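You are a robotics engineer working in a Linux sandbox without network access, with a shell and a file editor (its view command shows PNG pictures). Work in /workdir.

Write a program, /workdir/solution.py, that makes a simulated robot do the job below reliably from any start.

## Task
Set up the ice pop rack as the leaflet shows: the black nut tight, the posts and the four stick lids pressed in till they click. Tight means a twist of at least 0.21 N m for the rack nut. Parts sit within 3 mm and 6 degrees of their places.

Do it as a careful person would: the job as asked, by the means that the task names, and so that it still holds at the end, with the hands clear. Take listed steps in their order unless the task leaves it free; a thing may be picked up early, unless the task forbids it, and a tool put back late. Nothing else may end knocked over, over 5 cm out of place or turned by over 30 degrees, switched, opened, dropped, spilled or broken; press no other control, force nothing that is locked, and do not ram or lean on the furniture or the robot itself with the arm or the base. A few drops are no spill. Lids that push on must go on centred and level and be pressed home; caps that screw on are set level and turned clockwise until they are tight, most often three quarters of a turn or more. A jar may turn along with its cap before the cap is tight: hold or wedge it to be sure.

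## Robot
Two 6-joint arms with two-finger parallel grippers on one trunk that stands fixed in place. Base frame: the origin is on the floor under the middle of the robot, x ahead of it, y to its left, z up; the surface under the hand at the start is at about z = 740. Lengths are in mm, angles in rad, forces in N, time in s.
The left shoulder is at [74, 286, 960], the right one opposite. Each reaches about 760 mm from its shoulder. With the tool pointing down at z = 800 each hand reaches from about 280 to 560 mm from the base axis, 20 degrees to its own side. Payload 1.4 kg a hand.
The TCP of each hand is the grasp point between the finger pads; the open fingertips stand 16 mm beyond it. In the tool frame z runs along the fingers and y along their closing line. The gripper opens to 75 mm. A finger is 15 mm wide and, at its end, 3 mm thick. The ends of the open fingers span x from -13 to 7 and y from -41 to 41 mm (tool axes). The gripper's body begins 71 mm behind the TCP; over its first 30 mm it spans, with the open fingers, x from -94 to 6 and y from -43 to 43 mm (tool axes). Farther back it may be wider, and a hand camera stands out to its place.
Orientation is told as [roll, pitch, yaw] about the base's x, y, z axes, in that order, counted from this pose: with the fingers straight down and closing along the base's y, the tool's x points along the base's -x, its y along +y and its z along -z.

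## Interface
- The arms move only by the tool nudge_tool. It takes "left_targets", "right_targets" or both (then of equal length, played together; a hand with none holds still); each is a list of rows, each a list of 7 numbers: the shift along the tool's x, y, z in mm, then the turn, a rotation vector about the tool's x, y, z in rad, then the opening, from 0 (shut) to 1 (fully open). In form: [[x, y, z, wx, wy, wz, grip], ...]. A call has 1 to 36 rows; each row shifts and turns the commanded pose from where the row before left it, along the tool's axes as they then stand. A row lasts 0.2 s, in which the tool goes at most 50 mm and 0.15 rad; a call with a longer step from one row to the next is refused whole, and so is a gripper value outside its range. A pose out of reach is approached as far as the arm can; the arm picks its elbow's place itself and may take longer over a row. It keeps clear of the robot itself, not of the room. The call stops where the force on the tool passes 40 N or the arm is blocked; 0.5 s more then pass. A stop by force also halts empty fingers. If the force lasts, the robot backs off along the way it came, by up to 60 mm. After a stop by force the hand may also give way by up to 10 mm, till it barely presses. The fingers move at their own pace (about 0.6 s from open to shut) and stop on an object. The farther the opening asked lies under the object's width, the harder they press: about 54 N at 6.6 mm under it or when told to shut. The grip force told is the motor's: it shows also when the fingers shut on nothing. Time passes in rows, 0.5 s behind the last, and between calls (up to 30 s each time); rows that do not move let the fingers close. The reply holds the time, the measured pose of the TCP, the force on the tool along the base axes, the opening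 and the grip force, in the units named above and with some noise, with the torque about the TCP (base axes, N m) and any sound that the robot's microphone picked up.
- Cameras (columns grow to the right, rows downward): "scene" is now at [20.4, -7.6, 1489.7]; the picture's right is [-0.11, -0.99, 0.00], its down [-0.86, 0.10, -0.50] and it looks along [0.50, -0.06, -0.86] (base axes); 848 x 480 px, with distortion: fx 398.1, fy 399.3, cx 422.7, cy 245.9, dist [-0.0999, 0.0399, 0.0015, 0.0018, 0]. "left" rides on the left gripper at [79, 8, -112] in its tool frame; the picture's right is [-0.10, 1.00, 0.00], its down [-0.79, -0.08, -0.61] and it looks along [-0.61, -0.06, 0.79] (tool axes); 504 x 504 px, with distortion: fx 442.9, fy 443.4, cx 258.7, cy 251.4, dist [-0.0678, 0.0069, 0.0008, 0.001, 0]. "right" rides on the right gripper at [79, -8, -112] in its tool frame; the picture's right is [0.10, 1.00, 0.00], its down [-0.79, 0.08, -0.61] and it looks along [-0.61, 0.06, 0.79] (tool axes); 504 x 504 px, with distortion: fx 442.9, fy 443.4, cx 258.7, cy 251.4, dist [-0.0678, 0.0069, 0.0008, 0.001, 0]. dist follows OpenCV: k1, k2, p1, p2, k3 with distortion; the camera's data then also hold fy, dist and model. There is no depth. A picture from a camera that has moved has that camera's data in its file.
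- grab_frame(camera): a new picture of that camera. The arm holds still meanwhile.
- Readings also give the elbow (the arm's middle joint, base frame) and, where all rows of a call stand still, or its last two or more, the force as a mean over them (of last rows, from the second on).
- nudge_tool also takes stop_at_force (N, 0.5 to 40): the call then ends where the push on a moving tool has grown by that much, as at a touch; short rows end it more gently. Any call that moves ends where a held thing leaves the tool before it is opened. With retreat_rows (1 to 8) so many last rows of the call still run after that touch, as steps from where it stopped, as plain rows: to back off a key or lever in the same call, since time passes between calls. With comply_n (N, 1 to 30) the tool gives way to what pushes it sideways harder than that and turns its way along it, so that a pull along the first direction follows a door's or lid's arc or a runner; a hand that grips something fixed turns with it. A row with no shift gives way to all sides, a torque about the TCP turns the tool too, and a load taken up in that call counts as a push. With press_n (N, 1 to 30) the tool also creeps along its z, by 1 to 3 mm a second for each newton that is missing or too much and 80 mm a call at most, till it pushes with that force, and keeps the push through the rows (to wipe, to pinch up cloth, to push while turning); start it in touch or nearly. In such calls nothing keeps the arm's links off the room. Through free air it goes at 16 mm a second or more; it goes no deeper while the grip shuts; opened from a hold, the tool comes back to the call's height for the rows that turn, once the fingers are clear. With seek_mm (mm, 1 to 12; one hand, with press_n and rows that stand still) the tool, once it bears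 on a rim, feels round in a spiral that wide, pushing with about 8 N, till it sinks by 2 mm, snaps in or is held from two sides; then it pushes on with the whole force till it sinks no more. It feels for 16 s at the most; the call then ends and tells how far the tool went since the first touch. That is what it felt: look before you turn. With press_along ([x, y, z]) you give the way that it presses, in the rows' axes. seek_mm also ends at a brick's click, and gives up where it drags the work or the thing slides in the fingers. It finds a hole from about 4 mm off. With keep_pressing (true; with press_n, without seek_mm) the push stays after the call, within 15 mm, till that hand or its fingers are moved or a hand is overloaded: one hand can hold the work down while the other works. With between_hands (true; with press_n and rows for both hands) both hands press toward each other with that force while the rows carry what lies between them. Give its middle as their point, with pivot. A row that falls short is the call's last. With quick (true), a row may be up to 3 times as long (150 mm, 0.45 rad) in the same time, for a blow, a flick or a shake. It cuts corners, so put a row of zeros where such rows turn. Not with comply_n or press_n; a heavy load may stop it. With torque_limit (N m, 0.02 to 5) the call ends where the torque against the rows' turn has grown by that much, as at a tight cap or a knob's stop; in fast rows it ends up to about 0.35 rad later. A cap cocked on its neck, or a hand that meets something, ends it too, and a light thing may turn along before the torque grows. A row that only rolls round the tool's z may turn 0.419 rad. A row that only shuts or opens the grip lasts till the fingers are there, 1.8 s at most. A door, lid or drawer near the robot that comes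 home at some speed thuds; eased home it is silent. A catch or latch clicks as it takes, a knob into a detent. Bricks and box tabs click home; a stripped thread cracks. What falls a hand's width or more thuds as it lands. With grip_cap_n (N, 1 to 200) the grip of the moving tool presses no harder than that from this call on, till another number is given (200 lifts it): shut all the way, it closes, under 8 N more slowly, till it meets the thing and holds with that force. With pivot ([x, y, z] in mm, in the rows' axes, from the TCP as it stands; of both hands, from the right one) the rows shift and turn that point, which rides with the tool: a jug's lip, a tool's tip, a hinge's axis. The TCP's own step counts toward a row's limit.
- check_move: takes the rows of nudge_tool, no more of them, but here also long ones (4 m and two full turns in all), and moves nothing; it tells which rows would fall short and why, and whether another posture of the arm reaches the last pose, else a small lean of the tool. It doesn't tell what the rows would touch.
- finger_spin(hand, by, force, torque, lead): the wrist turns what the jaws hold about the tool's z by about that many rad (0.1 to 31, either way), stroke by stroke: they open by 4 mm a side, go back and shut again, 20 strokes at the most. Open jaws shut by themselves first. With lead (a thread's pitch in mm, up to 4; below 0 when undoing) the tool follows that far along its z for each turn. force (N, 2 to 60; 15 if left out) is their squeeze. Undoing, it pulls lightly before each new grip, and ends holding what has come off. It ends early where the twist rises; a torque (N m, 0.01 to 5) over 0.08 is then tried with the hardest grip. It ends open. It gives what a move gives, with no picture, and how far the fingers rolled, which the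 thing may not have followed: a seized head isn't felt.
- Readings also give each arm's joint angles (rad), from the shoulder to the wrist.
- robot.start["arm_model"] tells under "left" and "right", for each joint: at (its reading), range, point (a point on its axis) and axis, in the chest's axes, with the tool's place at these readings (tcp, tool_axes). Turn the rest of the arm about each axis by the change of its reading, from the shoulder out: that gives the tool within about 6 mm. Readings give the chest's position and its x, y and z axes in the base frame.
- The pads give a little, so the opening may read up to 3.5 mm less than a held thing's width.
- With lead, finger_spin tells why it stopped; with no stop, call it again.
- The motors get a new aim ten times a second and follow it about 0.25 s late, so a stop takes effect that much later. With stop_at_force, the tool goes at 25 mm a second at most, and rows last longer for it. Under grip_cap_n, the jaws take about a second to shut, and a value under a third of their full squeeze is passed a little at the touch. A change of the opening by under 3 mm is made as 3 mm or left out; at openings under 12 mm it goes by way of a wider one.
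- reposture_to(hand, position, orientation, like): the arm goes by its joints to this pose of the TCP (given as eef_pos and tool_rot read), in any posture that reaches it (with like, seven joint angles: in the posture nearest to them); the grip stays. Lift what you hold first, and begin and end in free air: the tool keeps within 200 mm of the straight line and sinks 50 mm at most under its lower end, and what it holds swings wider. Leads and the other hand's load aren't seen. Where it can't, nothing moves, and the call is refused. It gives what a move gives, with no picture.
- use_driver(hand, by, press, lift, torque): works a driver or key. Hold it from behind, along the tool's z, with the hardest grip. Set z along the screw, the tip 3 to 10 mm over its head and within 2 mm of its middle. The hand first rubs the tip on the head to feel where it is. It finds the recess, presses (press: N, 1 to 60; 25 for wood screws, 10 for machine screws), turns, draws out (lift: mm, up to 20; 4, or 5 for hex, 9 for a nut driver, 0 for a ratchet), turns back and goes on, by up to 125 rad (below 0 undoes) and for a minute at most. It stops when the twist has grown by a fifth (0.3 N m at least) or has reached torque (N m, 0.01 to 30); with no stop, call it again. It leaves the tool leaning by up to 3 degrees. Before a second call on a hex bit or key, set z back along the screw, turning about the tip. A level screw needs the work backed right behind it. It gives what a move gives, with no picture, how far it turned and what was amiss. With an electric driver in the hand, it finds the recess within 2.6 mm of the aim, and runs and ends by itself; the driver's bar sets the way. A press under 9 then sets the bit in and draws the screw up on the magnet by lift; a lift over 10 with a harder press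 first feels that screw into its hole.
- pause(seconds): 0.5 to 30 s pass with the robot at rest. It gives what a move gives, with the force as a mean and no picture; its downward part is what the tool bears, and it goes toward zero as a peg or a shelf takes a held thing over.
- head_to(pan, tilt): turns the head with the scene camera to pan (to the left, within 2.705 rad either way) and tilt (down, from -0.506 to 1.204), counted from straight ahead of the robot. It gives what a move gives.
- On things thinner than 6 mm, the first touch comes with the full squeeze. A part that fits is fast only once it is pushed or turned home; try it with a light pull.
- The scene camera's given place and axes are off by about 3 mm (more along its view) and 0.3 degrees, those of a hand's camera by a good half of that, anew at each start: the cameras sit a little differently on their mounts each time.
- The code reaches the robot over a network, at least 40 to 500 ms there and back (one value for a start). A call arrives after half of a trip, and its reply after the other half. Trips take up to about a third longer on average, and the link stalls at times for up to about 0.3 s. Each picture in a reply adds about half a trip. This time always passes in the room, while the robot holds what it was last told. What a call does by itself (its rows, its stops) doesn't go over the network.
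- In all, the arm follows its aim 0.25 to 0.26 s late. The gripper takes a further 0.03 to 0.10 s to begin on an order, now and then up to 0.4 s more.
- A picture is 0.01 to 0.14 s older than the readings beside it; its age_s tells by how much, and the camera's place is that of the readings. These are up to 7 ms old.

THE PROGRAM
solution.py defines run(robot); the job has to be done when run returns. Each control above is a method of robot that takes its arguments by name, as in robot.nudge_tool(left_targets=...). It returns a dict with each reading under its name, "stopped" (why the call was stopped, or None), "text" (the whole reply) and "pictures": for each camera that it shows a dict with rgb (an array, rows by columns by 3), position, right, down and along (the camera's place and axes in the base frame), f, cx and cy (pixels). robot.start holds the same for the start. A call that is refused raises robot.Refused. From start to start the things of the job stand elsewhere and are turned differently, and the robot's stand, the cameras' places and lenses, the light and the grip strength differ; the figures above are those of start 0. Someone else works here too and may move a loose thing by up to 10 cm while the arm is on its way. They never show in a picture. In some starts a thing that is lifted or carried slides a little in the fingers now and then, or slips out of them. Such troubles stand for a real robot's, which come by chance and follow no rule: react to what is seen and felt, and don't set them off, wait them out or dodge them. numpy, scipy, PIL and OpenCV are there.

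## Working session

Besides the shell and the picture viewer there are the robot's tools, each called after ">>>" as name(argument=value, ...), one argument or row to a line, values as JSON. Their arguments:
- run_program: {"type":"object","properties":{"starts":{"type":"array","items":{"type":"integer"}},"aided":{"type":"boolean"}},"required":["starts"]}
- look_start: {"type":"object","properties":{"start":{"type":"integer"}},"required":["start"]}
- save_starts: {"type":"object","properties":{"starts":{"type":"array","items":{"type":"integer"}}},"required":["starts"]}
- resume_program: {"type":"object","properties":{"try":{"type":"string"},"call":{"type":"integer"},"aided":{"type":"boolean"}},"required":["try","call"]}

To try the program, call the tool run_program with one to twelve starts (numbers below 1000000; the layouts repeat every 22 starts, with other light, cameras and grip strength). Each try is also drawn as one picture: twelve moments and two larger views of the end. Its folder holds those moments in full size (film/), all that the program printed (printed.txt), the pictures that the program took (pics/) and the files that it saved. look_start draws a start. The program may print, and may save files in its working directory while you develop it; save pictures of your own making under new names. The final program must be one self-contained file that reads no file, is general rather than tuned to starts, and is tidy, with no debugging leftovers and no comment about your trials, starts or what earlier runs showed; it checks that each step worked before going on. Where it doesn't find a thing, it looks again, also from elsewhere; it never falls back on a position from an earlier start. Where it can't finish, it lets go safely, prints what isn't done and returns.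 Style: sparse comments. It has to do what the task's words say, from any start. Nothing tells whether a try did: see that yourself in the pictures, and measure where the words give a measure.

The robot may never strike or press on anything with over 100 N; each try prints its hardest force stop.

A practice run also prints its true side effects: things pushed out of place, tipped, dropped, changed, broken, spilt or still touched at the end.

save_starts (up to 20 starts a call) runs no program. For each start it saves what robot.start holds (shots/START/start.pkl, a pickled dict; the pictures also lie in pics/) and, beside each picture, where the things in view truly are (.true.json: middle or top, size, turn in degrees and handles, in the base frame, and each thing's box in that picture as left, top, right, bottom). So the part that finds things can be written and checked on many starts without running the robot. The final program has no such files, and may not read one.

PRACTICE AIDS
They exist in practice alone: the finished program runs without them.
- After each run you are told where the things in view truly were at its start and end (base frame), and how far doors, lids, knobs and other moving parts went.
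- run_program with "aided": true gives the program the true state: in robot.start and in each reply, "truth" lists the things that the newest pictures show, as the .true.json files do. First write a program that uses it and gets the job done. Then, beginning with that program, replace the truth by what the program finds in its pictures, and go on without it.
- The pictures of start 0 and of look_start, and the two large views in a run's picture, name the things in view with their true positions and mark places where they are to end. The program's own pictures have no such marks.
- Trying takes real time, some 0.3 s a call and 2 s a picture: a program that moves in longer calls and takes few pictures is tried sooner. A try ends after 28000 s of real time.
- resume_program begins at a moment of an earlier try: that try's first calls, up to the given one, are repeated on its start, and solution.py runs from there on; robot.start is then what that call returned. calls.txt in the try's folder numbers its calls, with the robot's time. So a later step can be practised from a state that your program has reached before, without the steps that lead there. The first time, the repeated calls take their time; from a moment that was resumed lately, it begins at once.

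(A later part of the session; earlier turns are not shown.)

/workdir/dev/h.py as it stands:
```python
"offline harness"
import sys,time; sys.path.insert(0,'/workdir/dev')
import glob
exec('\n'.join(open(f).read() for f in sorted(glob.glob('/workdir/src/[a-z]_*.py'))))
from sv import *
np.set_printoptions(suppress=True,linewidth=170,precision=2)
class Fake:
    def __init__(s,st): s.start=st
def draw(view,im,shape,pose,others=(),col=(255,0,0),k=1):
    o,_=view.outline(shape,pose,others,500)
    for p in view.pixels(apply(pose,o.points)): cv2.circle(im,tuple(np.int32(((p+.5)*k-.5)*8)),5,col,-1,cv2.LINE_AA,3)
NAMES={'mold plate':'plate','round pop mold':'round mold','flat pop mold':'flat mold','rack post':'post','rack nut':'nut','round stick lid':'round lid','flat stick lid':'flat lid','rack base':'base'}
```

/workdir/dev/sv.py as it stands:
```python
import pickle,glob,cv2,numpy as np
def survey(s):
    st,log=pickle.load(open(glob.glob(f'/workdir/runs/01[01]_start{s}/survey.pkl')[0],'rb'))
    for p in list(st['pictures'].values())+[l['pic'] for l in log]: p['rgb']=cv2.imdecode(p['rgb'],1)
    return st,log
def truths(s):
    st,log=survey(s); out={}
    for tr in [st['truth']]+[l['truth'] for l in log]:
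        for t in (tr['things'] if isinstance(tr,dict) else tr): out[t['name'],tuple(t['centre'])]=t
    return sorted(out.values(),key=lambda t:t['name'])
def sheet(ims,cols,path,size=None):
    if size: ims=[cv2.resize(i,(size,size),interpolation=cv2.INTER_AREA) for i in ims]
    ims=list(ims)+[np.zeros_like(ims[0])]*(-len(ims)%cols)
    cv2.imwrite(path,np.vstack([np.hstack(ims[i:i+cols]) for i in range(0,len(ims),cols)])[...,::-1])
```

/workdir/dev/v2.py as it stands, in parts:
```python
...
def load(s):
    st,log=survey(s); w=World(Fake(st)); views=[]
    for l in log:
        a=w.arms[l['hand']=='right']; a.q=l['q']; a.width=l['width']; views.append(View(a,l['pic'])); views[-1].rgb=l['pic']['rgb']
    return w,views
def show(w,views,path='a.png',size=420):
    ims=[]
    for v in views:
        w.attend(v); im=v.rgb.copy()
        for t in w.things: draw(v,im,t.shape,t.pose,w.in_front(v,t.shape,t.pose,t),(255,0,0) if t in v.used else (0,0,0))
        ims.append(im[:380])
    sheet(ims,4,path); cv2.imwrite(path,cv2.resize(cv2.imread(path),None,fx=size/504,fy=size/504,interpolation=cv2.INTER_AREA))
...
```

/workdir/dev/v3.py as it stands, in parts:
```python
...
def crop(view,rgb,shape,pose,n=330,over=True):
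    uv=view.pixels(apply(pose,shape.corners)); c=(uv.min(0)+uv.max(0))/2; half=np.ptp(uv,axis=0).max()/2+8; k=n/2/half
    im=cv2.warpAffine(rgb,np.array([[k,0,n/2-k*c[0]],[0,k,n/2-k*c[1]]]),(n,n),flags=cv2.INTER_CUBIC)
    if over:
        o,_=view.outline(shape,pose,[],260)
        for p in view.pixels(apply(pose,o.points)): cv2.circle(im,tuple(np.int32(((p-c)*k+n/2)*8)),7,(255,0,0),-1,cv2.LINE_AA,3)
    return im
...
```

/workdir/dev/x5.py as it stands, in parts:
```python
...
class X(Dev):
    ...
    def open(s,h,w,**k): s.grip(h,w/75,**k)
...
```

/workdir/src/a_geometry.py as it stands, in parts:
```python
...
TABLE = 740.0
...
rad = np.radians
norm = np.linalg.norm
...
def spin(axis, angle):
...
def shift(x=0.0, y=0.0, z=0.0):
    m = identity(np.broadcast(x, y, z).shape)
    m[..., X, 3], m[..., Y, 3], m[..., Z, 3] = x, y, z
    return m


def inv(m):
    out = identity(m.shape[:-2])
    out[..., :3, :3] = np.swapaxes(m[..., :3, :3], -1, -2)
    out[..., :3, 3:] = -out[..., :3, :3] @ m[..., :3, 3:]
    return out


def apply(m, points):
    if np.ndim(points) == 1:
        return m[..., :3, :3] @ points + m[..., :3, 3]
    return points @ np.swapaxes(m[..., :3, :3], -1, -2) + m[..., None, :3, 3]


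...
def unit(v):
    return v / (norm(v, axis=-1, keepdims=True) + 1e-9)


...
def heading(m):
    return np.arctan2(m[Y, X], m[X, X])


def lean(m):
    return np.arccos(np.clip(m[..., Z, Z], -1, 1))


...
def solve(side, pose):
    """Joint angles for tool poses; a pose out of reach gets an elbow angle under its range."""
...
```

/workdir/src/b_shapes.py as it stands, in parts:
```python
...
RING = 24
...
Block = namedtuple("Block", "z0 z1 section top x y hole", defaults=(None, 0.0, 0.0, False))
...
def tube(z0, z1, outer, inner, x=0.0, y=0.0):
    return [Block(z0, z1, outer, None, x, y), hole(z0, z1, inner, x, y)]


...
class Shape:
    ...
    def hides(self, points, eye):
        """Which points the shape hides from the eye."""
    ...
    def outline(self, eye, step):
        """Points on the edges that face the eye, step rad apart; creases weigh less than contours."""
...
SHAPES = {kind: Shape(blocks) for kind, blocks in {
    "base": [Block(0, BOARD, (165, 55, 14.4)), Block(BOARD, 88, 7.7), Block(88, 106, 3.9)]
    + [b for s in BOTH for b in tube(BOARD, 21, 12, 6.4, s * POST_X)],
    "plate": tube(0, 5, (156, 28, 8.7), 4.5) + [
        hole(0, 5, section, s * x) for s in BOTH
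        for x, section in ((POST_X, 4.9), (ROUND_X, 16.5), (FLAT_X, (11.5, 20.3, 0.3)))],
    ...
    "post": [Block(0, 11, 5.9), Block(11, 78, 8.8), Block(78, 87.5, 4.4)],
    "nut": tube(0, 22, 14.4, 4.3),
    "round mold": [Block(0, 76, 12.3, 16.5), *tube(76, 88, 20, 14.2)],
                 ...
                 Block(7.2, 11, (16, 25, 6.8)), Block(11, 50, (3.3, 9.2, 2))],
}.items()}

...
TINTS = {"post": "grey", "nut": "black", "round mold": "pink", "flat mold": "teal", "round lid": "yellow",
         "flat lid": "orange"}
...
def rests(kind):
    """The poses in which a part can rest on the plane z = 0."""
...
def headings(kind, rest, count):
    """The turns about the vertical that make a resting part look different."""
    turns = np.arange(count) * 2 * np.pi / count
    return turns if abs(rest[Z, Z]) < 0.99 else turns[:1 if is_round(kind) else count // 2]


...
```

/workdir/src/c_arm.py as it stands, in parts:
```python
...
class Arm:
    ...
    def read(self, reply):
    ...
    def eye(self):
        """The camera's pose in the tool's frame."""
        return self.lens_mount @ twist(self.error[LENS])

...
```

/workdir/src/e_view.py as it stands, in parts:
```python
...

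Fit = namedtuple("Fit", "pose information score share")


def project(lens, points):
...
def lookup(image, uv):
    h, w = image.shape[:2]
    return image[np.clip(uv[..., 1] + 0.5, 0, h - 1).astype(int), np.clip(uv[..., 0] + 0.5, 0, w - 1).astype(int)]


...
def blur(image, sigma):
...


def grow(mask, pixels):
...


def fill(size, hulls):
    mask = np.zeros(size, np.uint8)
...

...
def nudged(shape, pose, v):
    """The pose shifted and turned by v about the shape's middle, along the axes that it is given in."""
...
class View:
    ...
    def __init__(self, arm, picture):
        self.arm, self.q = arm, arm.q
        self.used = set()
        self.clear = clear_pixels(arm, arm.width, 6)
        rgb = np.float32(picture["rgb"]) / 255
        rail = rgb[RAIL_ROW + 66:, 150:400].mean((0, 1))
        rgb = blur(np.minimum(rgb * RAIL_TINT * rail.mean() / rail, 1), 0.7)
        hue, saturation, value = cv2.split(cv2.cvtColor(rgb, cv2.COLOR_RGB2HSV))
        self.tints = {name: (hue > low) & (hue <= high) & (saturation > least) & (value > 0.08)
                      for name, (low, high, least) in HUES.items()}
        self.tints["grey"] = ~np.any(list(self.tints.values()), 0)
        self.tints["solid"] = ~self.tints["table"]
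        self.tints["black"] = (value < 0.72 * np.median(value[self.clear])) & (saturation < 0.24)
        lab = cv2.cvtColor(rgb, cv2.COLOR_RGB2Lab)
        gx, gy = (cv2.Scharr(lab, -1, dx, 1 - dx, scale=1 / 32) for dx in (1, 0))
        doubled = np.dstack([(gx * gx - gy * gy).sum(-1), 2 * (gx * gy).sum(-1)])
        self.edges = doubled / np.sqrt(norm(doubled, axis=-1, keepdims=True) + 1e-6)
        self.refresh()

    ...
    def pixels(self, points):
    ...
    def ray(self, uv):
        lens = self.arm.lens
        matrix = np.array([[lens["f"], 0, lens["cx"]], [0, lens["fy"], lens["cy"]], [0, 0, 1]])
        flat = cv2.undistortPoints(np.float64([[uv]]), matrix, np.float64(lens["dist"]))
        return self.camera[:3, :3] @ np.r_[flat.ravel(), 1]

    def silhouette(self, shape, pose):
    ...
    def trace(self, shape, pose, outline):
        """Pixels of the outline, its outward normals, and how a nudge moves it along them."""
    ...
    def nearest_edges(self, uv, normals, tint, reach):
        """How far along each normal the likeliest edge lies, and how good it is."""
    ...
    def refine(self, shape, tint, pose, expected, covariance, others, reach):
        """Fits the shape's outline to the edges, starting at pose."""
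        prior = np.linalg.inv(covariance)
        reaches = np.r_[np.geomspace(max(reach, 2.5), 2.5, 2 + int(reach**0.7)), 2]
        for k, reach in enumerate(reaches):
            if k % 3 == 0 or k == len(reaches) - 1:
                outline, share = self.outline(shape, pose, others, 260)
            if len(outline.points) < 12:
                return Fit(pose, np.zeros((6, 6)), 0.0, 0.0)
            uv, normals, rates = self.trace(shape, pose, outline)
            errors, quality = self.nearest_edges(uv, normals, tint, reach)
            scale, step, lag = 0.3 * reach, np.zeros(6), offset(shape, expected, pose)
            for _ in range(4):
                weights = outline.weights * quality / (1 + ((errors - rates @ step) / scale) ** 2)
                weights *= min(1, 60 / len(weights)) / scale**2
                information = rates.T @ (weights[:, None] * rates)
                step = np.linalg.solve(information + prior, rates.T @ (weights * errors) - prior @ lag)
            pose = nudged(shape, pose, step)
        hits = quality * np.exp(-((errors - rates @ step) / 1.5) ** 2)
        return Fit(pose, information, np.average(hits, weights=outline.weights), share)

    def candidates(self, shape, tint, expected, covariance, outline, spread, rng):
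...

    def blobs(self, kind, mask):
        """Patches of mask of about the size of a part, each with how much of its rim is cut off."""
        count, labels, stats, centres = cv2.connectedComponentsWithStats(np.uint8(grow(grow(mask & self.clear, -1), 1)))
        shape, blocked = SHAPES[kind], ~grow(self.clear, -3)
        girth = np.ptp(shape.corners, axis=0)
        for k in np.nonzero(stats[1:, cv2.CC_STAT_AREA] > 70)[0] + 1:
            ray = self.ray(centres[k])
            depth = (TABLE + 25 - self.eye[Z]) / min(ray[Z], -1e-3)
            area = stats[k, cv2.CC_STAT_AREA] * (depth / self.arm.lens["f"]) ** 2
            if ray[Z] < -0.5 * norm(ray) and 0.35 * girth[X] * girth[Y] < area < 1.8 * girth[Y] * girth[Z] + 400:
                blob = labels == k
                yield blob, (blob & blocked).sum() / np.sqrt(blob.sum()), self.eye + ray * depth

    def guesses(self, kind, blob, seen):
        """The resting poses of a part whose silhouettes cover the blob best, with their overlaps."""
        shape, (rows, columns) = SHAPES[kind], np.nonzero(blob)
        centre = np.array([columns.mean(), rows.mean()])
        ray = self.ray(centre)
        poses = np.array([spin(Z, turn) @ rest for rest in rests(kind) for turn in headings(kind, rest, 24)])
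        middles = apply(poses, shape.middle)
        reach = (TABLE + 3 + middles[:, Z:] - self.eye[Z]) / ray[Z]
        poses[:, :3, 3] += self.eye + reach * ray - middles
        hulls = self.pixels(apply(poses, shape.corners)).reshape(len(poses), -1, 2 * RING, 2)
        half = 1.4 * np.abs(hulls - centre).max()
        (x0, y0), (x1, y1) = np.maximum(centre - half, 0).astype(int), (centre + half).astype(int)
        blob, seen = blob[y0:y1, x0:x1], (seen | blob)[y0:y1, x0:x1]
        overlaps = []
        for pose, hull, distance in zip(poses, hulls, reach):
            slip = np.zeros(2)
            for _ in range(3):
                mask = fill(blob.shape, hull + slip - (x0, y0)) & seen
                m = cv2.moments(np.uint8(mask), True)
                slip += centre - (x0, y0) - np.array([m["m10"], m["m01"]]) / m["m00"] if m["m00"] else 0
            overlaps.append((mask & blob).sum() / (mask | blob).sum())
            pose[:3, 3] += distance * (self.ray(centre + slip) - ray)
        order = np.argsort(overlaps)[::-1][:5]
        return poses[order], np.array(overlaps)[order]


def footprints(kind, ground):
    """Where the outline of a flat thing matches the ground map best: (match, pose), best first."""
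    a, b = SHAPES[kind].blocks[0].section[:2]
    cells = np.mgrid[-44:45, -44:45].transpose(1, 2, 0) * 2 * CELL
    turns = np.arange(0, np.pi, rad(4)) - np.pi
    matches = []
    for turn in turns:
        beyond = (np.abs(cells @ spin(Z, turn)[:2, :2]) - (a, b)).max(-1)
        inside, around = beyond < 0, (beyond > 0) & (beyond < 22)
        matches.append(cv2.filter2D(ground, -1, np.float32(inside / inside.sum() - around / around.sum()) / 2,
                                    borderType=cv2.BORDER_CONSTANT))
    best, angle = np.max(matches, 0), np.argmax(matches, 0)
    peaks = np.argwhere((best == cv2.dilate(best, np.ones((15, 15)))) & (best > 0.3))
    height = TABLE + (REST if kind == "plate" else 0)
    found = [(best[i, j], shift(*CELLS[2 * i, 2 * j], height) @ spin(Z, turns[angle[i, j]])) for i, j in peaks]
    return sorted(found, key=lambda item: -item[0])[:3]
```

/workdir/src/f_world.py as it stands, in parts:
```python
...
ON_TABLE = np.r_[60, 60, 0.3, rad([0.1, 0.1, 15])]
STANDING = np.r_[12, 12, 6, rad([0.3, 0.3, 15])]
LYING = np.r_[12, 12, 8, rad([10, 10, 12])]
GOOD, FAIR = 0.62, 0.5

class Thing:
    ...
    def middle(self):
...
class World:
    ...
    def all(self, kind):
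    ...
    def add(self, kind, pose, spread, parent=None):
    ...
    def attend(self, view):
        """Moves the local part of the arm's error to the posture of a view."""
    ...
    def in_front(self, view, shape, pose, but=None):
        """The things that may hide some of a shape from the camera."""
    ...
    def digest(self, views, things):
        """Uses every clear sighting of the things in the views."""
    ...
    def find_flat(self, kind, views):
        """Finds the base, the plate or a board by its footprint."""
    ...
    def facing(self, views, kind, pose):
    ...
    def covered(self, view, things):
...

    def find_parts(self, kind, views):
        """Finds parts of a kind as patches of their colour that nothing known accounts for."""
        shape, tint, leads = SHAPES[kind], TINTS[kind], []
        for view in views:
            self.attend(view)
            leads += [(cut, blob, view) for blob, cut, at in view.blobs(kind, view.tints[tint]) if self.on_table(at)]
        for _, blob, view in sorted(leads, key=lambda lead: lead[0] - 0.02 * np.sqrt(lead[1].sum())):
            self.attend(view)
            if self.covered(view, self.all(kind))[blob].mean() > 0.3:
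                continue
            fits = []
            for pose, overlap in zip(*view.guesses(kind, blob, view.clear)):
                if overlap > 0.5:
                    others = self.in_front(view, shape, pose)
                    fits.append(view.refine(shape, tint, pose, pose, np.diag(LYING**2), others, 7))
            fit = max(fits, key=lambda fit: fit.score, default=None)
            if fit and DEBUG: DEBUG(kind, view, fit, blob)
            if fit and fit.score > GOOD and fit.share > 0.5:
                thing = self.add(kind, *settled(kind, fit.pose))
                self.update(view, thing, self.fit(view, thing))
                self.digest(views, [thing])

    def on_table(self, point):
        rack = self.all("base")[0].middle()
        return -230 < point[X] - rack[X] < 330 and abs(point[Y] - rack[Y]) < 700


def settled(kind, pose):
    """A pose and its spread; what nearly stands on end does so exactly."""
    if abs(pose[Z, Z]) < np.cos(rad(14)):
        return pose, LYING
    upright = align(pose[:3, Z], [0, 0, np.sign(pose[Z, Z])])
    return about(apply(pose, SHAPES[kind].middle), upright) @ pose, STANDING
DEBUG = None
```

View /workdir/dev/a.png

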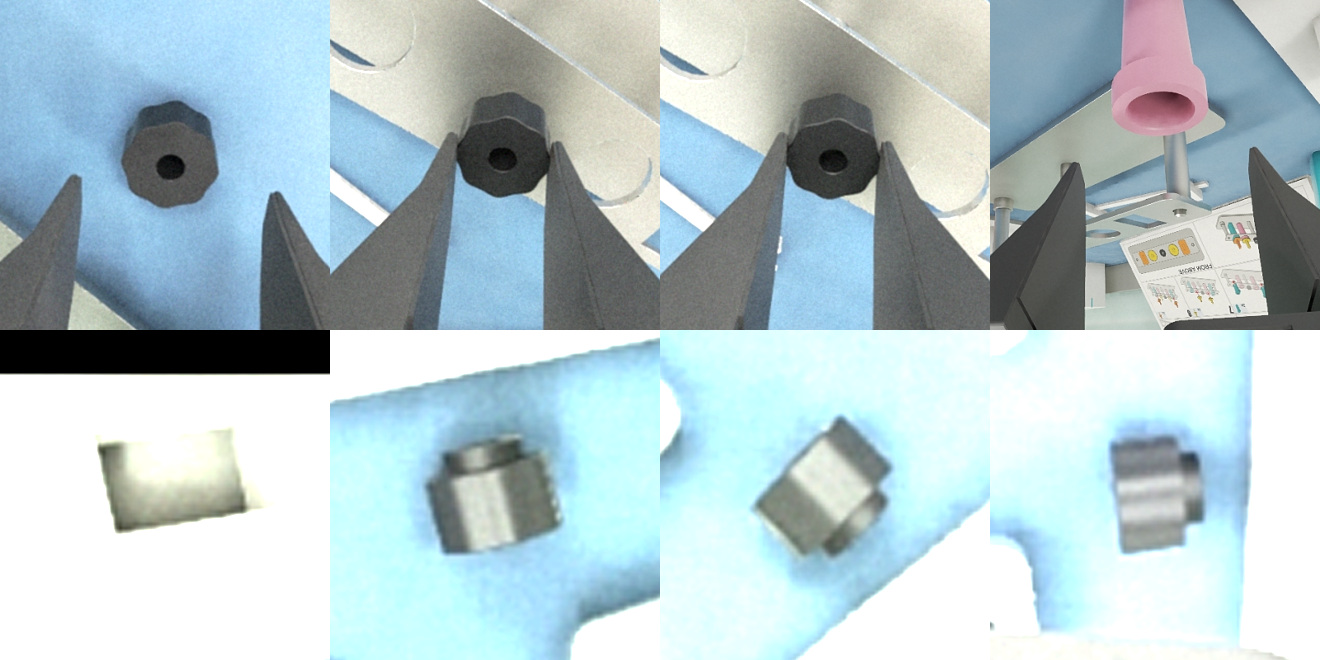

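```bash
cd /workdir && python - <<'E'
p='src/b_shapes.py'; s=open(p).read()
s=s.replace('''"nut": tube(0, 22, 14.4, 4.3),''','''"nut": tube(0, 5, 9, 4.3) + tube(5, 22, 14.3, 4.3),''')
open(p,'w').write(s)
p='src/e_view.py'; s=open(p).read()
s=s.replace('''        prior = np.linalg.inv(covariance)
''','''        prior = np.linalg.inv(covariance)
        roughness = 0.3 * self.arm.lens["f"] / norm(apply(pose, shape.middle) - self.eye)
''')
s=s.replace("scale, step, lag = 0.3 * reach, np.zeros(6)","scale, step, lag = np.hypot(0.25 * reach, roughness), np.zeros(6)")
s=s.replace('''        hits = quality * np.exp(-((errors - rates @ step) / 1.5) ** 2)
        return Fit(pose, information, np.average(hits, weights=outline.weights), share)
''','''        hits = quality * np.exp(-((errors - rates @ step) / (2.2 * scale)) ** 2)
        inner = lookup(self.silhouette(shape, pose), uv + 2.5 * normals)
        return Fit(pose, information, np.average(hits, weights=np.where(inner, 0.3 * outline.weights, 1)), share)
''')
open(p,'w').write(s)
E
cat > dev/v5.py <<'E'
from v2 import *
import v2
def evaluate(s):
    t0=time.time(); w,views=load(s); out=[]
    for kind in ('base','mold board','lid board','plate'):
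        if not w.find_flat(kind,views): out.append('NO '+kind)
    if not w.all('base'): return w,views,out
    w.digest(views,w.things)
    for kind in list(TINTS)[1:]: w.find_parts(kind,views)
    T=[t for t in truths(s) if t['name'] not in('ice pop rack leaflet','plate rest','rack post') and NAMES.get(t['name'],t['name']) in SHAPES]
    b=w.all('base')[0]; tb=[t for t in T if t['name']=='rack base'][0]
    A=shift(*tb['centre'][:2],0)@spin(Z,(rad(tb['yaw'])-heading(b.pose)+np.pi/2)%np.pi-np.pi/2)@shift(*-b.middle()[:2],0)
    left=list(w.things); errs=[]
    for t in T:
        k=NAMES.get(t['name'],t['name']); c=[(norm(apply(A,x.middle())-t['centre']),i) for i,x in enumerate(left) if x.kind==k]
        if not c or min(c)[0]>30: out.append(f'MISS {k} {t["centre"]} {t["tilt"]}'); continue
        x=left.pop(min(c)[1]); e=apply(A,x.middle())-t['centre']; dt=np.degrees(lean(x.pose))-t['tilt']; errs.append(norm(e))
        if norm(e)>5 or abs(dt)>5: out.append(f'{k} e{e.round(0)} tilt{dt:.0f} n{sum(x in v.used for v in views)}')
    out+=[f'EXTRA {x.kind} {x.middle().round()}' for x in left]
    return w,views,[f'{time.time()-t0:.0f}s med {np.median(errs):.1f}']+out
if __name__=='__main__':
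    for s in map(int,sys.argv[1:]):
        w,views,out=evaluate(s); print(s,'; '.join(out),flush=True)
    if len(sys.argv)==2: show(w,views)
E
cat > dev/par.sh <<'E'
export OMP_NUM_THREADS=1 OPENBLAS_NUM_THREADS=1
python $1 0 1 2 3 4 5 6 7 8 9 > o0.txt 2>&1 & python $1 10 11 12 13 14 15 16 17 18 19 > o1.txt 2>&1; wait; cat o0.txt o1.txt
E
cd dev && sh par.sh v5.py
```

```text
0 17s med 2.5; MISS nut [300.0, -69.0, 751.0] 0; round lid e[ 0. -2. -5.] tilt1 n4
1 17s med 3.8; flat lid e[-4. -2.  6.] tilt2 n3; lid board e[-5. -3.  0.] tilt0 n3; nut e[ 4.  5. -4.] tilt84 n2; round mold e[-1. -3.  5.] tilt0 n2; round lid e[-3. -5. -3.] tilt-0 n4; EXTRA nut [ 218. -178.  754.]
2 17s med 2.1; flat mold e[-3. -2.  7.] tilt0 n2; nut e[-3. -2. 10.] tilt72 n1
3 16s med 2.2; flat lid e[-2.  2.  4.] tilt-1 n1; round lid e[ 1. -1. -5.] tilt1 n4
4 16s med 5.2; NO mold board; flat mold e[ -6. -10.   6.] tilt0 n2; flat lid e[ 3. -5. -6.] tilt-1 n2; lid board e[-4. -4.  0.] tilt0 n4; MISS mold board [416.0, 329.0, 755.0] 0; nut e[-5. -2.  4.] tilt0 n2; round mold e[-3.  2.  4.] tilt0 n3; round lid e[-4. -4. -2.] tilt0 n2
5 17s med 3.3; lid board e[-6. -1.  0.] tilt0 n2; nut e[-2.  1.  3.] tilt180 n2; round lid e[-3. -2. -6.] tilt-0 n4
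6 17s med 2.3; flat lid e[ 4. -6. -3.] tilt-0 n3; MISS nut [411.0, 430.0, 751.0] 0
7 12s med 3.4; flat mold e[-2. -2.  4.] tilt0 n4; flat lid e[ 4. -7. -9.] tilt-0 n3; nut e[ 1.  7. -4.] tilt75 n1; round lid e[-2. -1. -5.] tilt0 n2; round lid e[ 1. -2. -5.] tilt-0 n3
8 17s med 4.6; flat mold e[ 0.  5. -2.] tilt0 n2; flat lid e[-4. -2. -4.] tilt-0 n2; lid board e[-5. -1.  0.] tilt0 n3; nut e[ 2.  4. -4.] tilt0 n3; round mold e[-1.  6. -0.] tilt0 n3; round lid e[-1. -5. -5.] tilt-1 n4
9 14s med 2.6; flat mold e[-5.  1.  5.] tilt0 n3; flat lid e[ 3. -7. -6.] tilt1 n1; MISS nut [267.0, 18.0, 751.0] 0
10 17s med 3.2; flat mold e[-4. -3.  4.] tilt0 n1; flat lid e[-1. -2. -5.] tilt-1 n3; nut e[-4. -0.  7.] tilt158 n1; round lid e[-3.  0. -4.] tilt1 n2
11 17s med 1.7; flat lid e[-1. -0. -5.] tilt-2 n3; MISS nut [290.0, 425.0, 751.0] 0; round lid e[-0. -1. -7.] tilt1 n3
12 16s med 2.6; flat lid e[ 1. -5. -5.] tilt0 n3; MISS nut [274.0, -158.0, 751.0] 0
13 16s med 2.9; MISS nut [249.0, 335.0, 751.0] 0
14 13s med 1.6; flat lid e[-2.  1. -7.] tilt-1 n2; flat lid e[-1.  1. -5.] tilt-0 n3; round lid e[ 1.  0. -7.] tilt1 n4; round lid e[-3.  1. -6.] tilt0 n2
15 10s med 3.4; flat mold e[-3. -3.  4.] tilt0 n2; lid board e[-5. -4.  0.] tilt0 n4; nut e[-6. -2.  8.] tilt78 n1; round lid e[-4. -5. -2.] tilt-0 n4; round lid e[-4. -5. -5.] tilt0 n2; EXTRA nut [259.  37. 753.]
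16 15s med 4.1; nut e[-6. -1.  7.] tilt69 n1; round lid e[ 1. -6. -6.] tilt-1 n4
17 17s med 1.9; flat lid e[ 0.  2. -4.] tilt-32 n1; round lid e[ 4. -1. -5.] tilt-1 n4; EXTRA nut [ 143. -412.  755.]
18 18s med 2.1; flat mold e[-1. -3.  5.] tilt0 n2; round lid e[-2. -0. -7.] tilt1 n3; EXTRA nut [326. 606. 753.]
19 15s med 2.8; flat lid e[-3. -5. -4.] tilt-0 n3; flat lid e[-3. -5. -3.] tilt-0 n4; lid board e[-3. -4.  0.] tilt0 n4; nut e[ 2.  4. -3.] tilt77 n2; MISS round lid [560.0, -466.0, 762.0] 110; MISS round lid [569.0, -407.0, 762.0] 110; EXTRA nut [ 211. -189.  755.]
```

```bash
cd /workdir/dev && cat > v6.py <<'E'
from v2 import *
from v3 import crop
ims=[]
for s,kind,where in [(0,'nut',(300,-69)),(6,'nut',(411,430)),(9,'nut',(267,18)),(11,'nut',(290,425)),(12,'nut',(274,-158)),(13,'nut',(249,335)),(19,'round lid',(565,-436))]:
    w,views=load(s); w.find_flat('base',views); b=w.all('base')[0]; tb=[t for t in truths(s) if t['name']=='rack base'][0]
    w.find_flat('mold board',views)
    P=shift(*(np.array([*where,740])+b.middle()-tb['centre'])); n=0
    for v in views:
        w.attend(v)
        if v.outline(SHAPES[kind],P,[],100)[1]>.6 and n<4:
            m=v.rgb.copy(); m[v.tints[TINTS[kind]],0]=200
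            sh=SHAPES['nut' if kind=='nut' else 'flat lid']
            ims+=[crop(v,v.rgb,sh,P,160,False),crop(v,m,sh,P,160,False)]; n+=1
    ims+=[np.zeros((160,160,3),np.uint8)]*(8-2*n)
sheet(ims,8,'a.png')
E
python v6.py
```

```text
(no output)
```

View /workdir/dev/a.png

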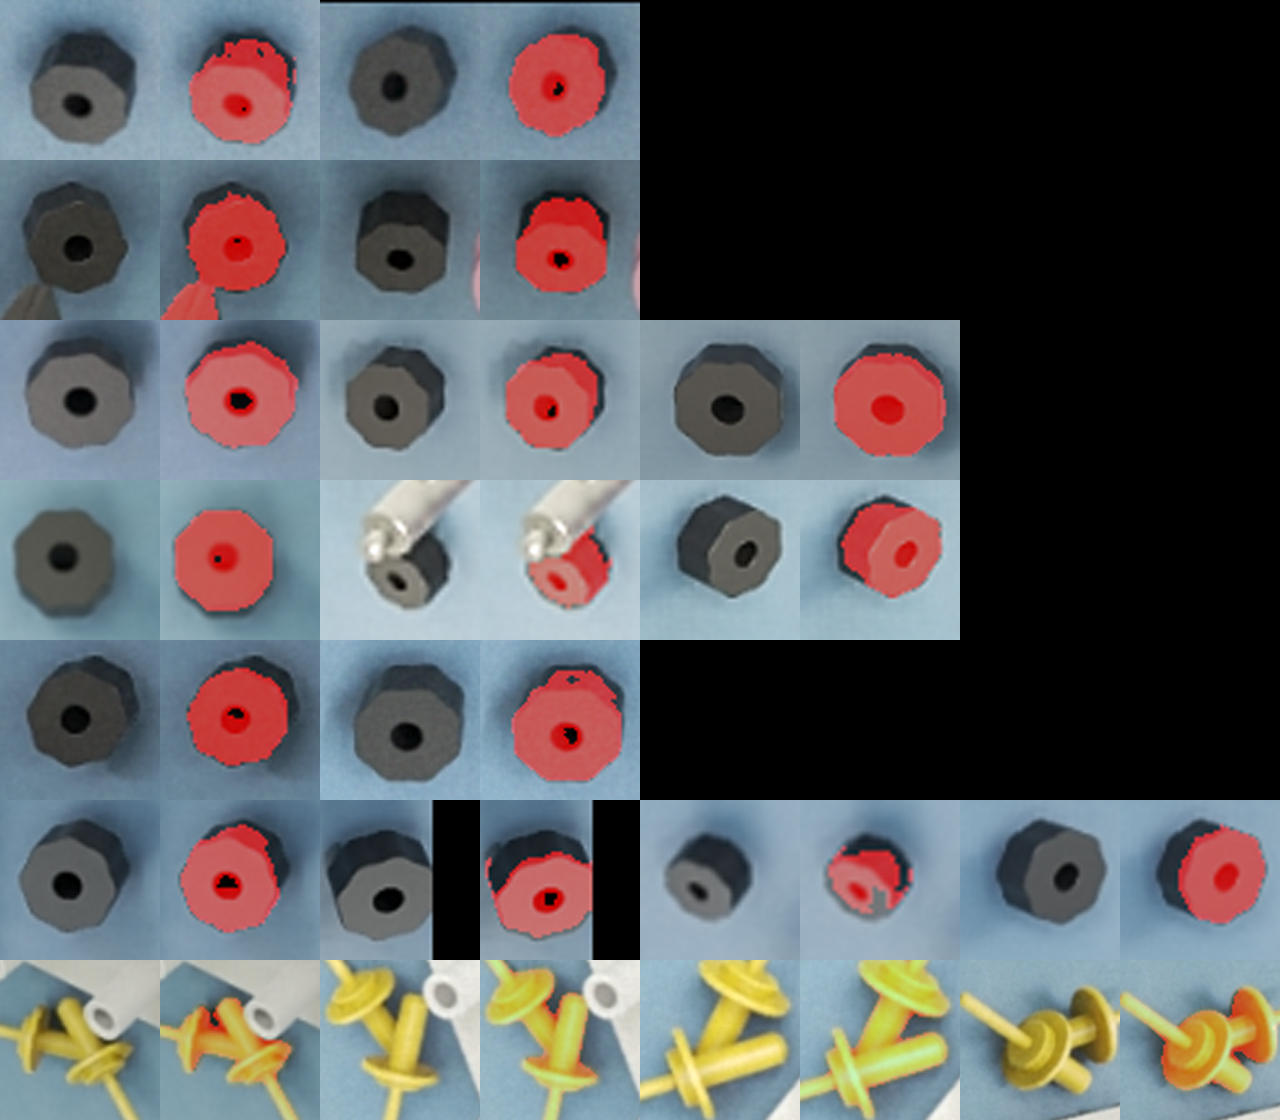

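```bash
cd /workdir && python - <<'E'
p='src/e_view.py'; s=open(p).read()
s=s.replace('''        self.tints["black"] = (value < 0.72 * np.median(value[self.clear])) & (saturation < 0.24)
''','''        lit = self.tints["table"] & self.clear
        sums = [cv2.blur(np.float32(lit * a), (81, 81)) for a in (value, 1)]
        shade = value * (sums[1] + 0.03) / (sums[0] + 0.03 * np.median(value[self.clear]))
        self.tints["black"] = (shade < 0.48) & (saturation < 0.45) | (shade < 0.85) & (saturation < 0.15)
''')
a=s.index('    def blobs('); b=s.index('def footprints')
s=s[:a]+'''    def blobs(self, kind, mask):
        """Patches of mask of about the size of a part."""
        mask = np.uint8(grow(grow(mask & self.clear, -1), 1))
        _, labels, stats, centres = cv2.connectedComponentsWithStats(mask)
        girth, blocked = np.ptp(SHAPES[kind].corners, axis=0), ~grow(self.clear, -3)
        for k in np.nonzero(stats[1:, cv2.CC_STAT_AREA] > 70)[0] + 1:
            ray = self.ray(centres[k])
            depth = (TABLE + 25 - self.eye[Z]) / min(ray[Z], -1e-3)
            area = stats[k, cv2.CC_STAT_AREA] * (depth / self.arm.lens["f"]) ** 2
            if ray[Z] < -0.5 * norm(ray) and 0.35 * girth[X] * girth[Y] < area < 2.8 * girth[Y] * girth[Z]:
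                cut = (blocked & (labels == k)).sum() / np.sqrt(stats[k, cv2.CC_STAT_AREA])
                yield Blob(self, centres[k], self.eye + ray * depth, 200 / depth - cut)

    def guesses(self, kind, centre, mask, seen):
        """The resting poses of a part whose silhouettes cover the mask best, near a pixel."""
        shape, ray = SHAPES[kind], self.ray(centre)
        poses = np.array([spin(Z, turn) @ rest for rest in rests(kind) for turn in headings(kind, rest, 24)])
        middles = apply(poses, shape.middle)
        depths = (TABLE + 3 + middles[:, Z:] - self.eye[Z]) / ray[Z]
        poses[:, :3, 3] += self.eye + depths * ray - middles
        hulls = self.pixels(apply(poses, shape.corners)).reshape(len(poses), -1, 2 * RING, 2) - centre
        zoom = 24 / np.abs(hulls).max()
        warp = np.c_[zoom * np.eye(2), 48 - zoom * centre]
        evidence = cv2.warpAffine(blur((2.0 * mask - 1) * seen, 0.4 / zoom), warp, (97, 97))
        matches = []
        for pose, hull, depth in zip(poses, hulls, depths):
            inside = fill((57, 57), zoom * hull + 28)
            template = np.float32(1.4 * inside - 0.4 * grow(inside, 2))
            _, match, _, at = cv2.minMaxLoc(cv2.matchTemplate(evidence, template, cv2.TM_CCORR))
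            matches.append(match / np.abs(template).sum())
            pose[:3, 3] += depth * (self.ray(centre + (np.array(at) - 20) / zoom) - ray)
        order = np.argsort(matches)[::-1]
        by_rest = order[np.unique(poses[order, Z, :3].round(2), axis=0, return_index=True)[1]]
        return [poses[k] for k in order if matches[k] > max(0.42, 0.8 * max(matches)) and k in (*order[:3], *by_rest)]


'''+s[b:]
s=s.replace('''Fit = namedtuple("Fit", "pose information score share")
''','''Fit = namedtuple("Fit", "pose information score share")
Blob = namedtuple("Blob", "view centre point merit")
''')
open(p,'w').write(s)
p='src/f_world.py'; s=open(p).read()
a=s.index('    def find_parts('); b=s.index('    def on_table')
s=s[:a]+'''    def find_parts(self, kind, views):
        """Finds parts of a kind as patches of their colour that nothing known accounts for."""
        tint, tried = TINTS[kind], set()
        while True:
            blobs, known = [], {}
            for view in views:
                self.attend(view)
                known[view] = grow(self.covered(view, [t for t in self.things if tint == "grey" or t.tint == tint]), 3)
                blobs += [blob for blob in view.blobs(kind, view.tints[tint] & ~known[view])
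                          if self.on_table(blob.point) and (view, *blob.centre) not in tried]
            for view, centre, _, _ in sorted(blobs, key=lambda blob: -blob.merit):
                tried.add((view, *centre))
                self.attend(view)
                pose = self.identify(kind, view, view.guesses(kind, centre, view.tints[tint], view.clear & ~known[view]), views)
                if pose is not None:
                    thing = self.add(kind, *settled(kind, pose))
                    self.digest([view, *views], [thing])
                    break
            else:
                return

    def identify(self, kind, view, guesses, views):
        """The guess that fits the view well and the other views best, if there is one."""
        def refined(view, pose, spread):
            others = self.in_front(view, SHAPES[kind], pose)
            return view.refine(SHAPES[kind], TINTS[kind], pose, pose, np.diag(spread**2), others, 7)

        best = (GOOD, None)
        for guess in guesses:
            fit = refined(view, guess, settled(kind, guess)[1])
            if fit.score > FAIR and fit.share > 0.5:
                rest = self.facing([other for other in views if other is not view], kind, fit.pose)
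                fits = [fit] + [refined(other, fit.pose, ROUGHLY) for other in rest]
                score = np.average([fit.score for fit in fits], weights=[fit.share**2 for fit in fits])
                if DEBUG: DEBUG(kind, view, fits)
                best = max(best, (score + 0.03 * (guess[Z, Z] > 0.9), fit.pose), key=lambda item: item[0])
        return best[1]

'''+s[b:]
s=s.replace('''STANDING = np.r_[12, 12, 6, rad([0.3, 0.3, 15])]
LYING = np.r_[12, 12, 8, rad([10, 10, 12])]
''','''STANDING = np.r_[12, 12, 4, rad([0.3, 0.3, 15])]
LYING = np.r_[12, 12, 4, rad([7, 7, 12])]
ROUGHLY = np.r_[4, 4, 3, rad([2, 2, 2])]
''')
open(p,'w').write(s)
E
cd dev && sed -i 's/norm(e)>5 or abs(dt)>5/norm(e)>9 or abs(dt)>5/' v5.py && sh par.sh v5.py
```

```text
0 17s med 2.2
1 13s med 2.2
2 13s med 2.6; round lid e[-5.  1.  7.] tilt6 n3
3 12s med 1.1; MISS flat lid [298.0, -486.0, 758.0] 107; MISS flat lid [270.0, -172.0, 758.0] 107
4 11s med 5.0; NO mold board; flat mold e[-6. -9.  6.] tilt0 n1; MISS mold board [416.0, 329.0, 755.0] 0
5 18s med 2.6
6 15s med 1.8
7 15s med 2.6
8 20s med 4.3
9 19s med 1.8; MISS flat lid [259.0, -262.0, 758.0] 107; MISS flat lid [297.0, -439.0, 762.0] 109; MISS round lid [288.0, -623.0, 763.0] 110
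10 15s med 2.4
11 12s med 1.7; nut e[1. 4. 3.] tilt180 n1
12 11s med 2.1
13 10s med 2.1; MISS flat mold [194.0, 182.0, 752.0] 85
14 11s med 1.2
15 12s med 3.0; nut e[1. 0. 3.] tilt180 n2
16 14s med 3.6
17 15s med 1.9
18 17s med 1.7
19 18s med 3.4; nut e[0. 3. 4.] tilt180 n2
```

```bash
cd /workdir/dev && cat > v7.py <<'E'
# gather measured edge pixels for shape calibration
from v5 import *
D=[]
for s in map(int,sys.argv[1:]):
    w,views,out=evaluate(s); T=truths(s)
    if len(w.things)<12: continue
    b=w.all('base')[0]; tb=[t for t in T if t['name']=='rack base'][0]; off=np.array(tb['centre'])-b.middle()
    for v in views:
        w.attend(v)
        if not any(t in v.used for t in w.things[:4]): continue
        for t in w.things[4:]:
            tt=min([x for x in T if NAMES.get(x['name'])==t.kind],key=lambda x:norm(x['centre']-off-t.middle()))
            if abs(np.degrees(lean(t.pose))-tt['tilt'])>4: continue
            oth=w.in_front(v,t.shape,t.pose,t)
            f=v.refine(t.shape,t.tint,t.pose,t.pose,np.diag(LYING**2)*2,oth,4)
            if f.share<.85 or f.score<.55 or norm(t.middle()-v.eye)>430: continue
            o,_=v.outline(t.shape,f.pose,oth,260); uv,n,_=v.trace(t.shape,f.pose,o); e,q=v.nearest_edges(uv,n,t.tint,2.5)
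            inner=lookup(v.silhouette(t.shape,f.pose),uv+2.5*n); k=q>.5
            D.append(dict(kind=t.kind,pose=f.pose,cam=v.camera,lens={a:b for a,b in v.arm.lens.items() if a!='rgb'},uv=(uv+e[:,None]*n)[k],n=n[k],w=(q*np.where(inner,.5*o.weights,1))[k],z=tt['centre'][2],tilt=tt['tilt']))
pickle.dump(D,open(f'edges{sys.argv[1]}.pkl','wb')); print(len(D))
E
sh par.sh v7.py; cat > v8.py <<'E'
from h import *
D=pickle.load(open('edges0.pkl','rb'))+pickle.load(open('edges10.pkl','rb'))
M={'round lid':([-50,3.1,1.3,13,7.2,21,11,50,7],lambda p:[Block(p[0],p[2],p[1]),Block(p[2],p[4],p[3]),Block(p[4],p[6],p[5]),Block(p[6],p[7],p[8])]),
'flat lid':([-50,1.5,5.2,1.3,8,17,7.2,16,25,6.8,11,50,3.3,9.2],lambda p:[Block(p[0],p[3],(p[1],p[2],.6)),Block(p[3],p[6],(p[4],p[5],.6)),Block(p[6],p[10],(p[7],p[8],p[9])),Block(p[10],p[11],(p[12],p[13],1))]),
'round mold':([0,12.3,16.5,76,88,20,14.2],lambda p:[Block(p[0],p[3],p[1],p[2]),*tube(p[3],p[4],p[5],p[6])]),
'flat mold':([0,8,16.4,3.5,11.4,19.6,76,88,15,23,5,9,17.4],lambda p:[Block(p[0],p[6],(p[1],p[2],p[3]),(p[4],p[5],p[3])),*tube(p[6],p[7],(p[8],p[9],p[10]),(p[11],p[12],.6))]),
'nut':([0,5,9,22,14.3,4.3],lambda p:tube(p[0],p[1],p[2],p[5])+tube(p[1],p[3],p[4],p[5]))}
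def res(sh,d,pose):
    eye=apply(inv(pose),d['cam'][:3,3]); o=sh.outline(eye,1.2/443); P=apply(inv(d['cam'])@pose,o.points); Q=apply(inv(d['cam'])@pose,o.points+.1*o.tangents)
    a=project(d['lens'],P); n=unit(project(d['lens'],Q)-a)[:,::-1]*[1,-1]
    vis=~sh.hides(o.points,eye)
    j=(norm(d['uv'][:,None]-a,axis=-1)+8*(1-abs(d['n']@n.T))+9*~vis).argmin(1)
    r=((d['uv']-a[j])*n[j]).sum(1)*np.sign((n[j]*d['n']).sum(1))
    return np.r_[r,(apply(pose,mid)[2]-d['z'])*2.5,(np.degrees(lean(pose))-d['tilt'])*2*(d['tilt']>0),pose[:2,2]*200*(d['tilt']==0)]
for kind in sys.argv[1:]:
    p0,mk=M[kind]; p=np.array(p0,float); DD=[d for d in D if d['kind']==kind][:45]; mid=SHAPES[kind].middle
    for it in range(4):
        sh=Shape(mk(p)); shs=[Shape(mk(p+.15*e)) for e in np.eye(len(p))]; H=np.eye(len(p))/.7**2*9; g=H@(p0-p); back=[]; R=[]
        for d in DD:
            r=res(sh,d,d['pose']); st=np.r_[.15,.15,.15,.004,.004,.004]
            A=np.array([(res(x,d,d['pose'])-r)/.15 for x in shs]).T; B=np.array([(res(sh,d,nudged(sh,d['pose'],st*e))-r)/(st@e) for e in np.eye(6)]).T
            W=np.r_[d['w']/(1+(r[:-4]/.7)**2)*(abs(A[:-4]).max(1)<4)*(abs(B[:-4]*st).max(1)<.7),1,1,1,1]
            BB=np.linalg.inv(B.T@(W[:,None]*B)+np.diag(.01/st**2*.05)); AB=A.T@(W[:,None]*B)
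            H+=A.T@(W[:,None]*A)-AB@BB@AB.T; g+=-A.T@(W*r)+AB@BB@(B.T@(W*r)); back.append((BB,AB,B.T@(W*r))); R.append([np.median(abs(r[:-4])),r[-4]/2.5])
        dp=np.linalg.solve(H,g); p+=dp
        for d,(BB,AB,b) in zip(DD,back): d['pose']=nudged(sh,d['pose'],-BB@(b+AB.T@dp))
    print(kind,len(DD),np.mean(R,0),'\n ',np.array(p0,float),'\n ',p)
E
export OMP_NUM_THREADS=1 OPENBLAS_NUM_THREADS=1; python v8.py 'round lid' 'round mold' nut > o0.txt & python v8.py 'flat lid' 'flat mold'; wait; cat o0.txt
```

```text
26
26
flat lid 11 [ 0.23 -0.03] 
  [-50.    1.5   5.2   1.3   8.   17.    7.2  16.   25.    6.8  11.   50.    3.3   9.2] 
  [-49.55   1.49   4.96   1.12   7.69  16.9    7.02  15.88  24.83   6.89  11.04  50.28   3.01   8.92]
flat mold 12 [0.26 0.04] 
  [ 0.   8.  16.4  3.5 11.4 19.6 76.  88.  15.  23.   5.   9.  17.4] 
  [ 0.04  8.04 16.91  3.45 11.34 19.76 75.99 88.11 14.96 23.7   5.68  8.82 17.6 ]
round lid 7 [ 0.22 -0.08] 
  [-50.    3.1   1.3  13.    7.2  21.   11.   50.    7. ] 
  [-49.72   3.19   1.33  12.97   7.15  20.85  10.79  49.92   7.05]
round mold 14 [ 0.15 -0.01] 
  [ 0.  12.3 16.5 76.  88.  20.  14.2] 
  [ 0.11 12.47 16.5  76.04 87.9  20.1  14.04]
nut 8 [0.27 0.  ] 
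  [ 0.   5.   9.  22.  14.3  4.3] 
  [ 0.02  5.14  9.02 21.93 14.42  4.21]
```

```bash
cd /workdir && python - <<'E'
p='src/b_shapes.py'; s=open(p).read()
a=s.index('    "nut": tube'); b=s.index('}.items()}')
s=s[:a]+'''    "nut": tube(0, 5, 9, 4.2) + tube(5, 22, 14.4, 4.2),
    "round mold": [Block(0, 76, 12.5, 16.5), *tube(76, 88, 20, 14)],
    "flat mold": [Block(0, 76, (8, 16.9, 3.5), (11.4, 19.8, 3.5)), *tube(76, 88, (15, 23.7, 5.7), (8.8, 17.6, 0.6))],
    "round lid": [Block(-49.7, 1.2, 3.1), Block(1.2, 7.1, 13), Block(7.1, 10.9, 20.9), Block(10.9, 50, 7)],
    "flat lid": [Block(-49.6, 1.2, (1.5, 5, 0.6)), Block(1.2, 7.1, (7.7, 16.9, 0.6)),
                 Block(7.1, 11, (15.9, 24.8, 6.9)), Block(11, 50.2, (3, 8.9, 1))],
'''+s[b:]
open(p,'w').write(s)
E
cd dev && cat > v9.py <<'E'
from v5 import *
import h
from v3 import crop
ims=[]
def dbg(kind,view,fits):
    if kind in K: print(kind,apply(fits[0].pose,SHAPES[kind].middle).round(),round(np.degrees(lean(fits[0].pose))),[(round(f.score,2),round(f.share,2)) for f in fits])
for s,K,wh in [(3,('flat lid',),[(298,-486),(270,-172)]),(9,('flat lid',),[(259,-262),(297,-439)]),(13,('flat mold',),[(194,182)])]:
    h.DEBUG=dbg; print(s)
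    w,views,out=evaluate(s); print(out); b=w.all('base')[0]; tb=[t for t in truths(s) if t['name']=='rack base'][0]; kind=K[0]
    for where in wh:
      P=shift(*(np.array([*where,755])+b.middle()-tb['centre'])); n=0
      for v in views:
        w.attend(v)
        if v.outline(SHAPES['nut'],P,[],100)[1]>.6 and n<4:
            m=v.rgb.copy(); m[v.tints[TINTS[kind]]]=(255,0,0); sh=Shape([Block(-40,40,50)])
            ims+=[crop(v,v.rgb,sh,P,160,False),crop(v,m,sh,P,160,False)]; n+=1
      ims+=[np.zeros((160,160,3),np.uint8)]*(8-2*n)
sheet(ims,8,'a.png')
E
python v9.py | sed 's/np.float64//g'
```

```text
3
flat lid [ 287. -481.  763.] 105 [((0.73), (1.0)), ((0.32), (1.0)), ((0.42), (0.96))]
['15s med 1.8', 'MISS flat lid [298.0, -486.0, 758.0] 107', 'MISS flat lid [270.0, -172.0, 758.0] 107']
9
flat lid [ 252. -259.  773.] 104 [((0.75), (1.0)), ((0.19), (0.68)), ((0.48), (0.23))]
flat lid [ 290. -435.  775.] 120 [((0.57), (1.0)), ((0.24), (1.0)), ((0.22), (1.0))]
flat lid [ 241. -268.  760.] 79 [((0.62), (0.57)), ((0.32), (1.0)), ((0.6), (0.29))]
flat lid [ 238. -269.  760.] 109 [((0.54), (0.56)), ((0.1), (1.0)), ((0.17), (0.38))]
flat lid [ 256. -264.  756.] 77 [((0.64), (0.69)), ((0.21), (1.0)), ((0.56), (0.27))]
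['16s med 2.0', 'MISS flat lid [259.0, -262.0, 758.0] 107', 'MISS flat lid [297.0, -439.0, 762.0] 109', 'MISS round lid [288.0, -623.0, 763.0] 110']
13
flat mold [197. 183. 755.] 85 [((0.63), (1.0)), ((0.64), (1.0)), (0.0, 0.0)]
flat mold [260. -67. 784.] 0 [((0.71), (1.0)), ((0.89), (0.18)), ((0.2), (0.15))]
flat mold [260. -67. 784.] 0 [((0.71), (1.0)), ((0.89), (0.18)), ((0.2), (0.15))]
flat mold [260. -67. 784.] 0 [((0.71), (1.0)), ((0.89), (0.18)), ((0.2), (0.15))]
['12s med 1.9']
```

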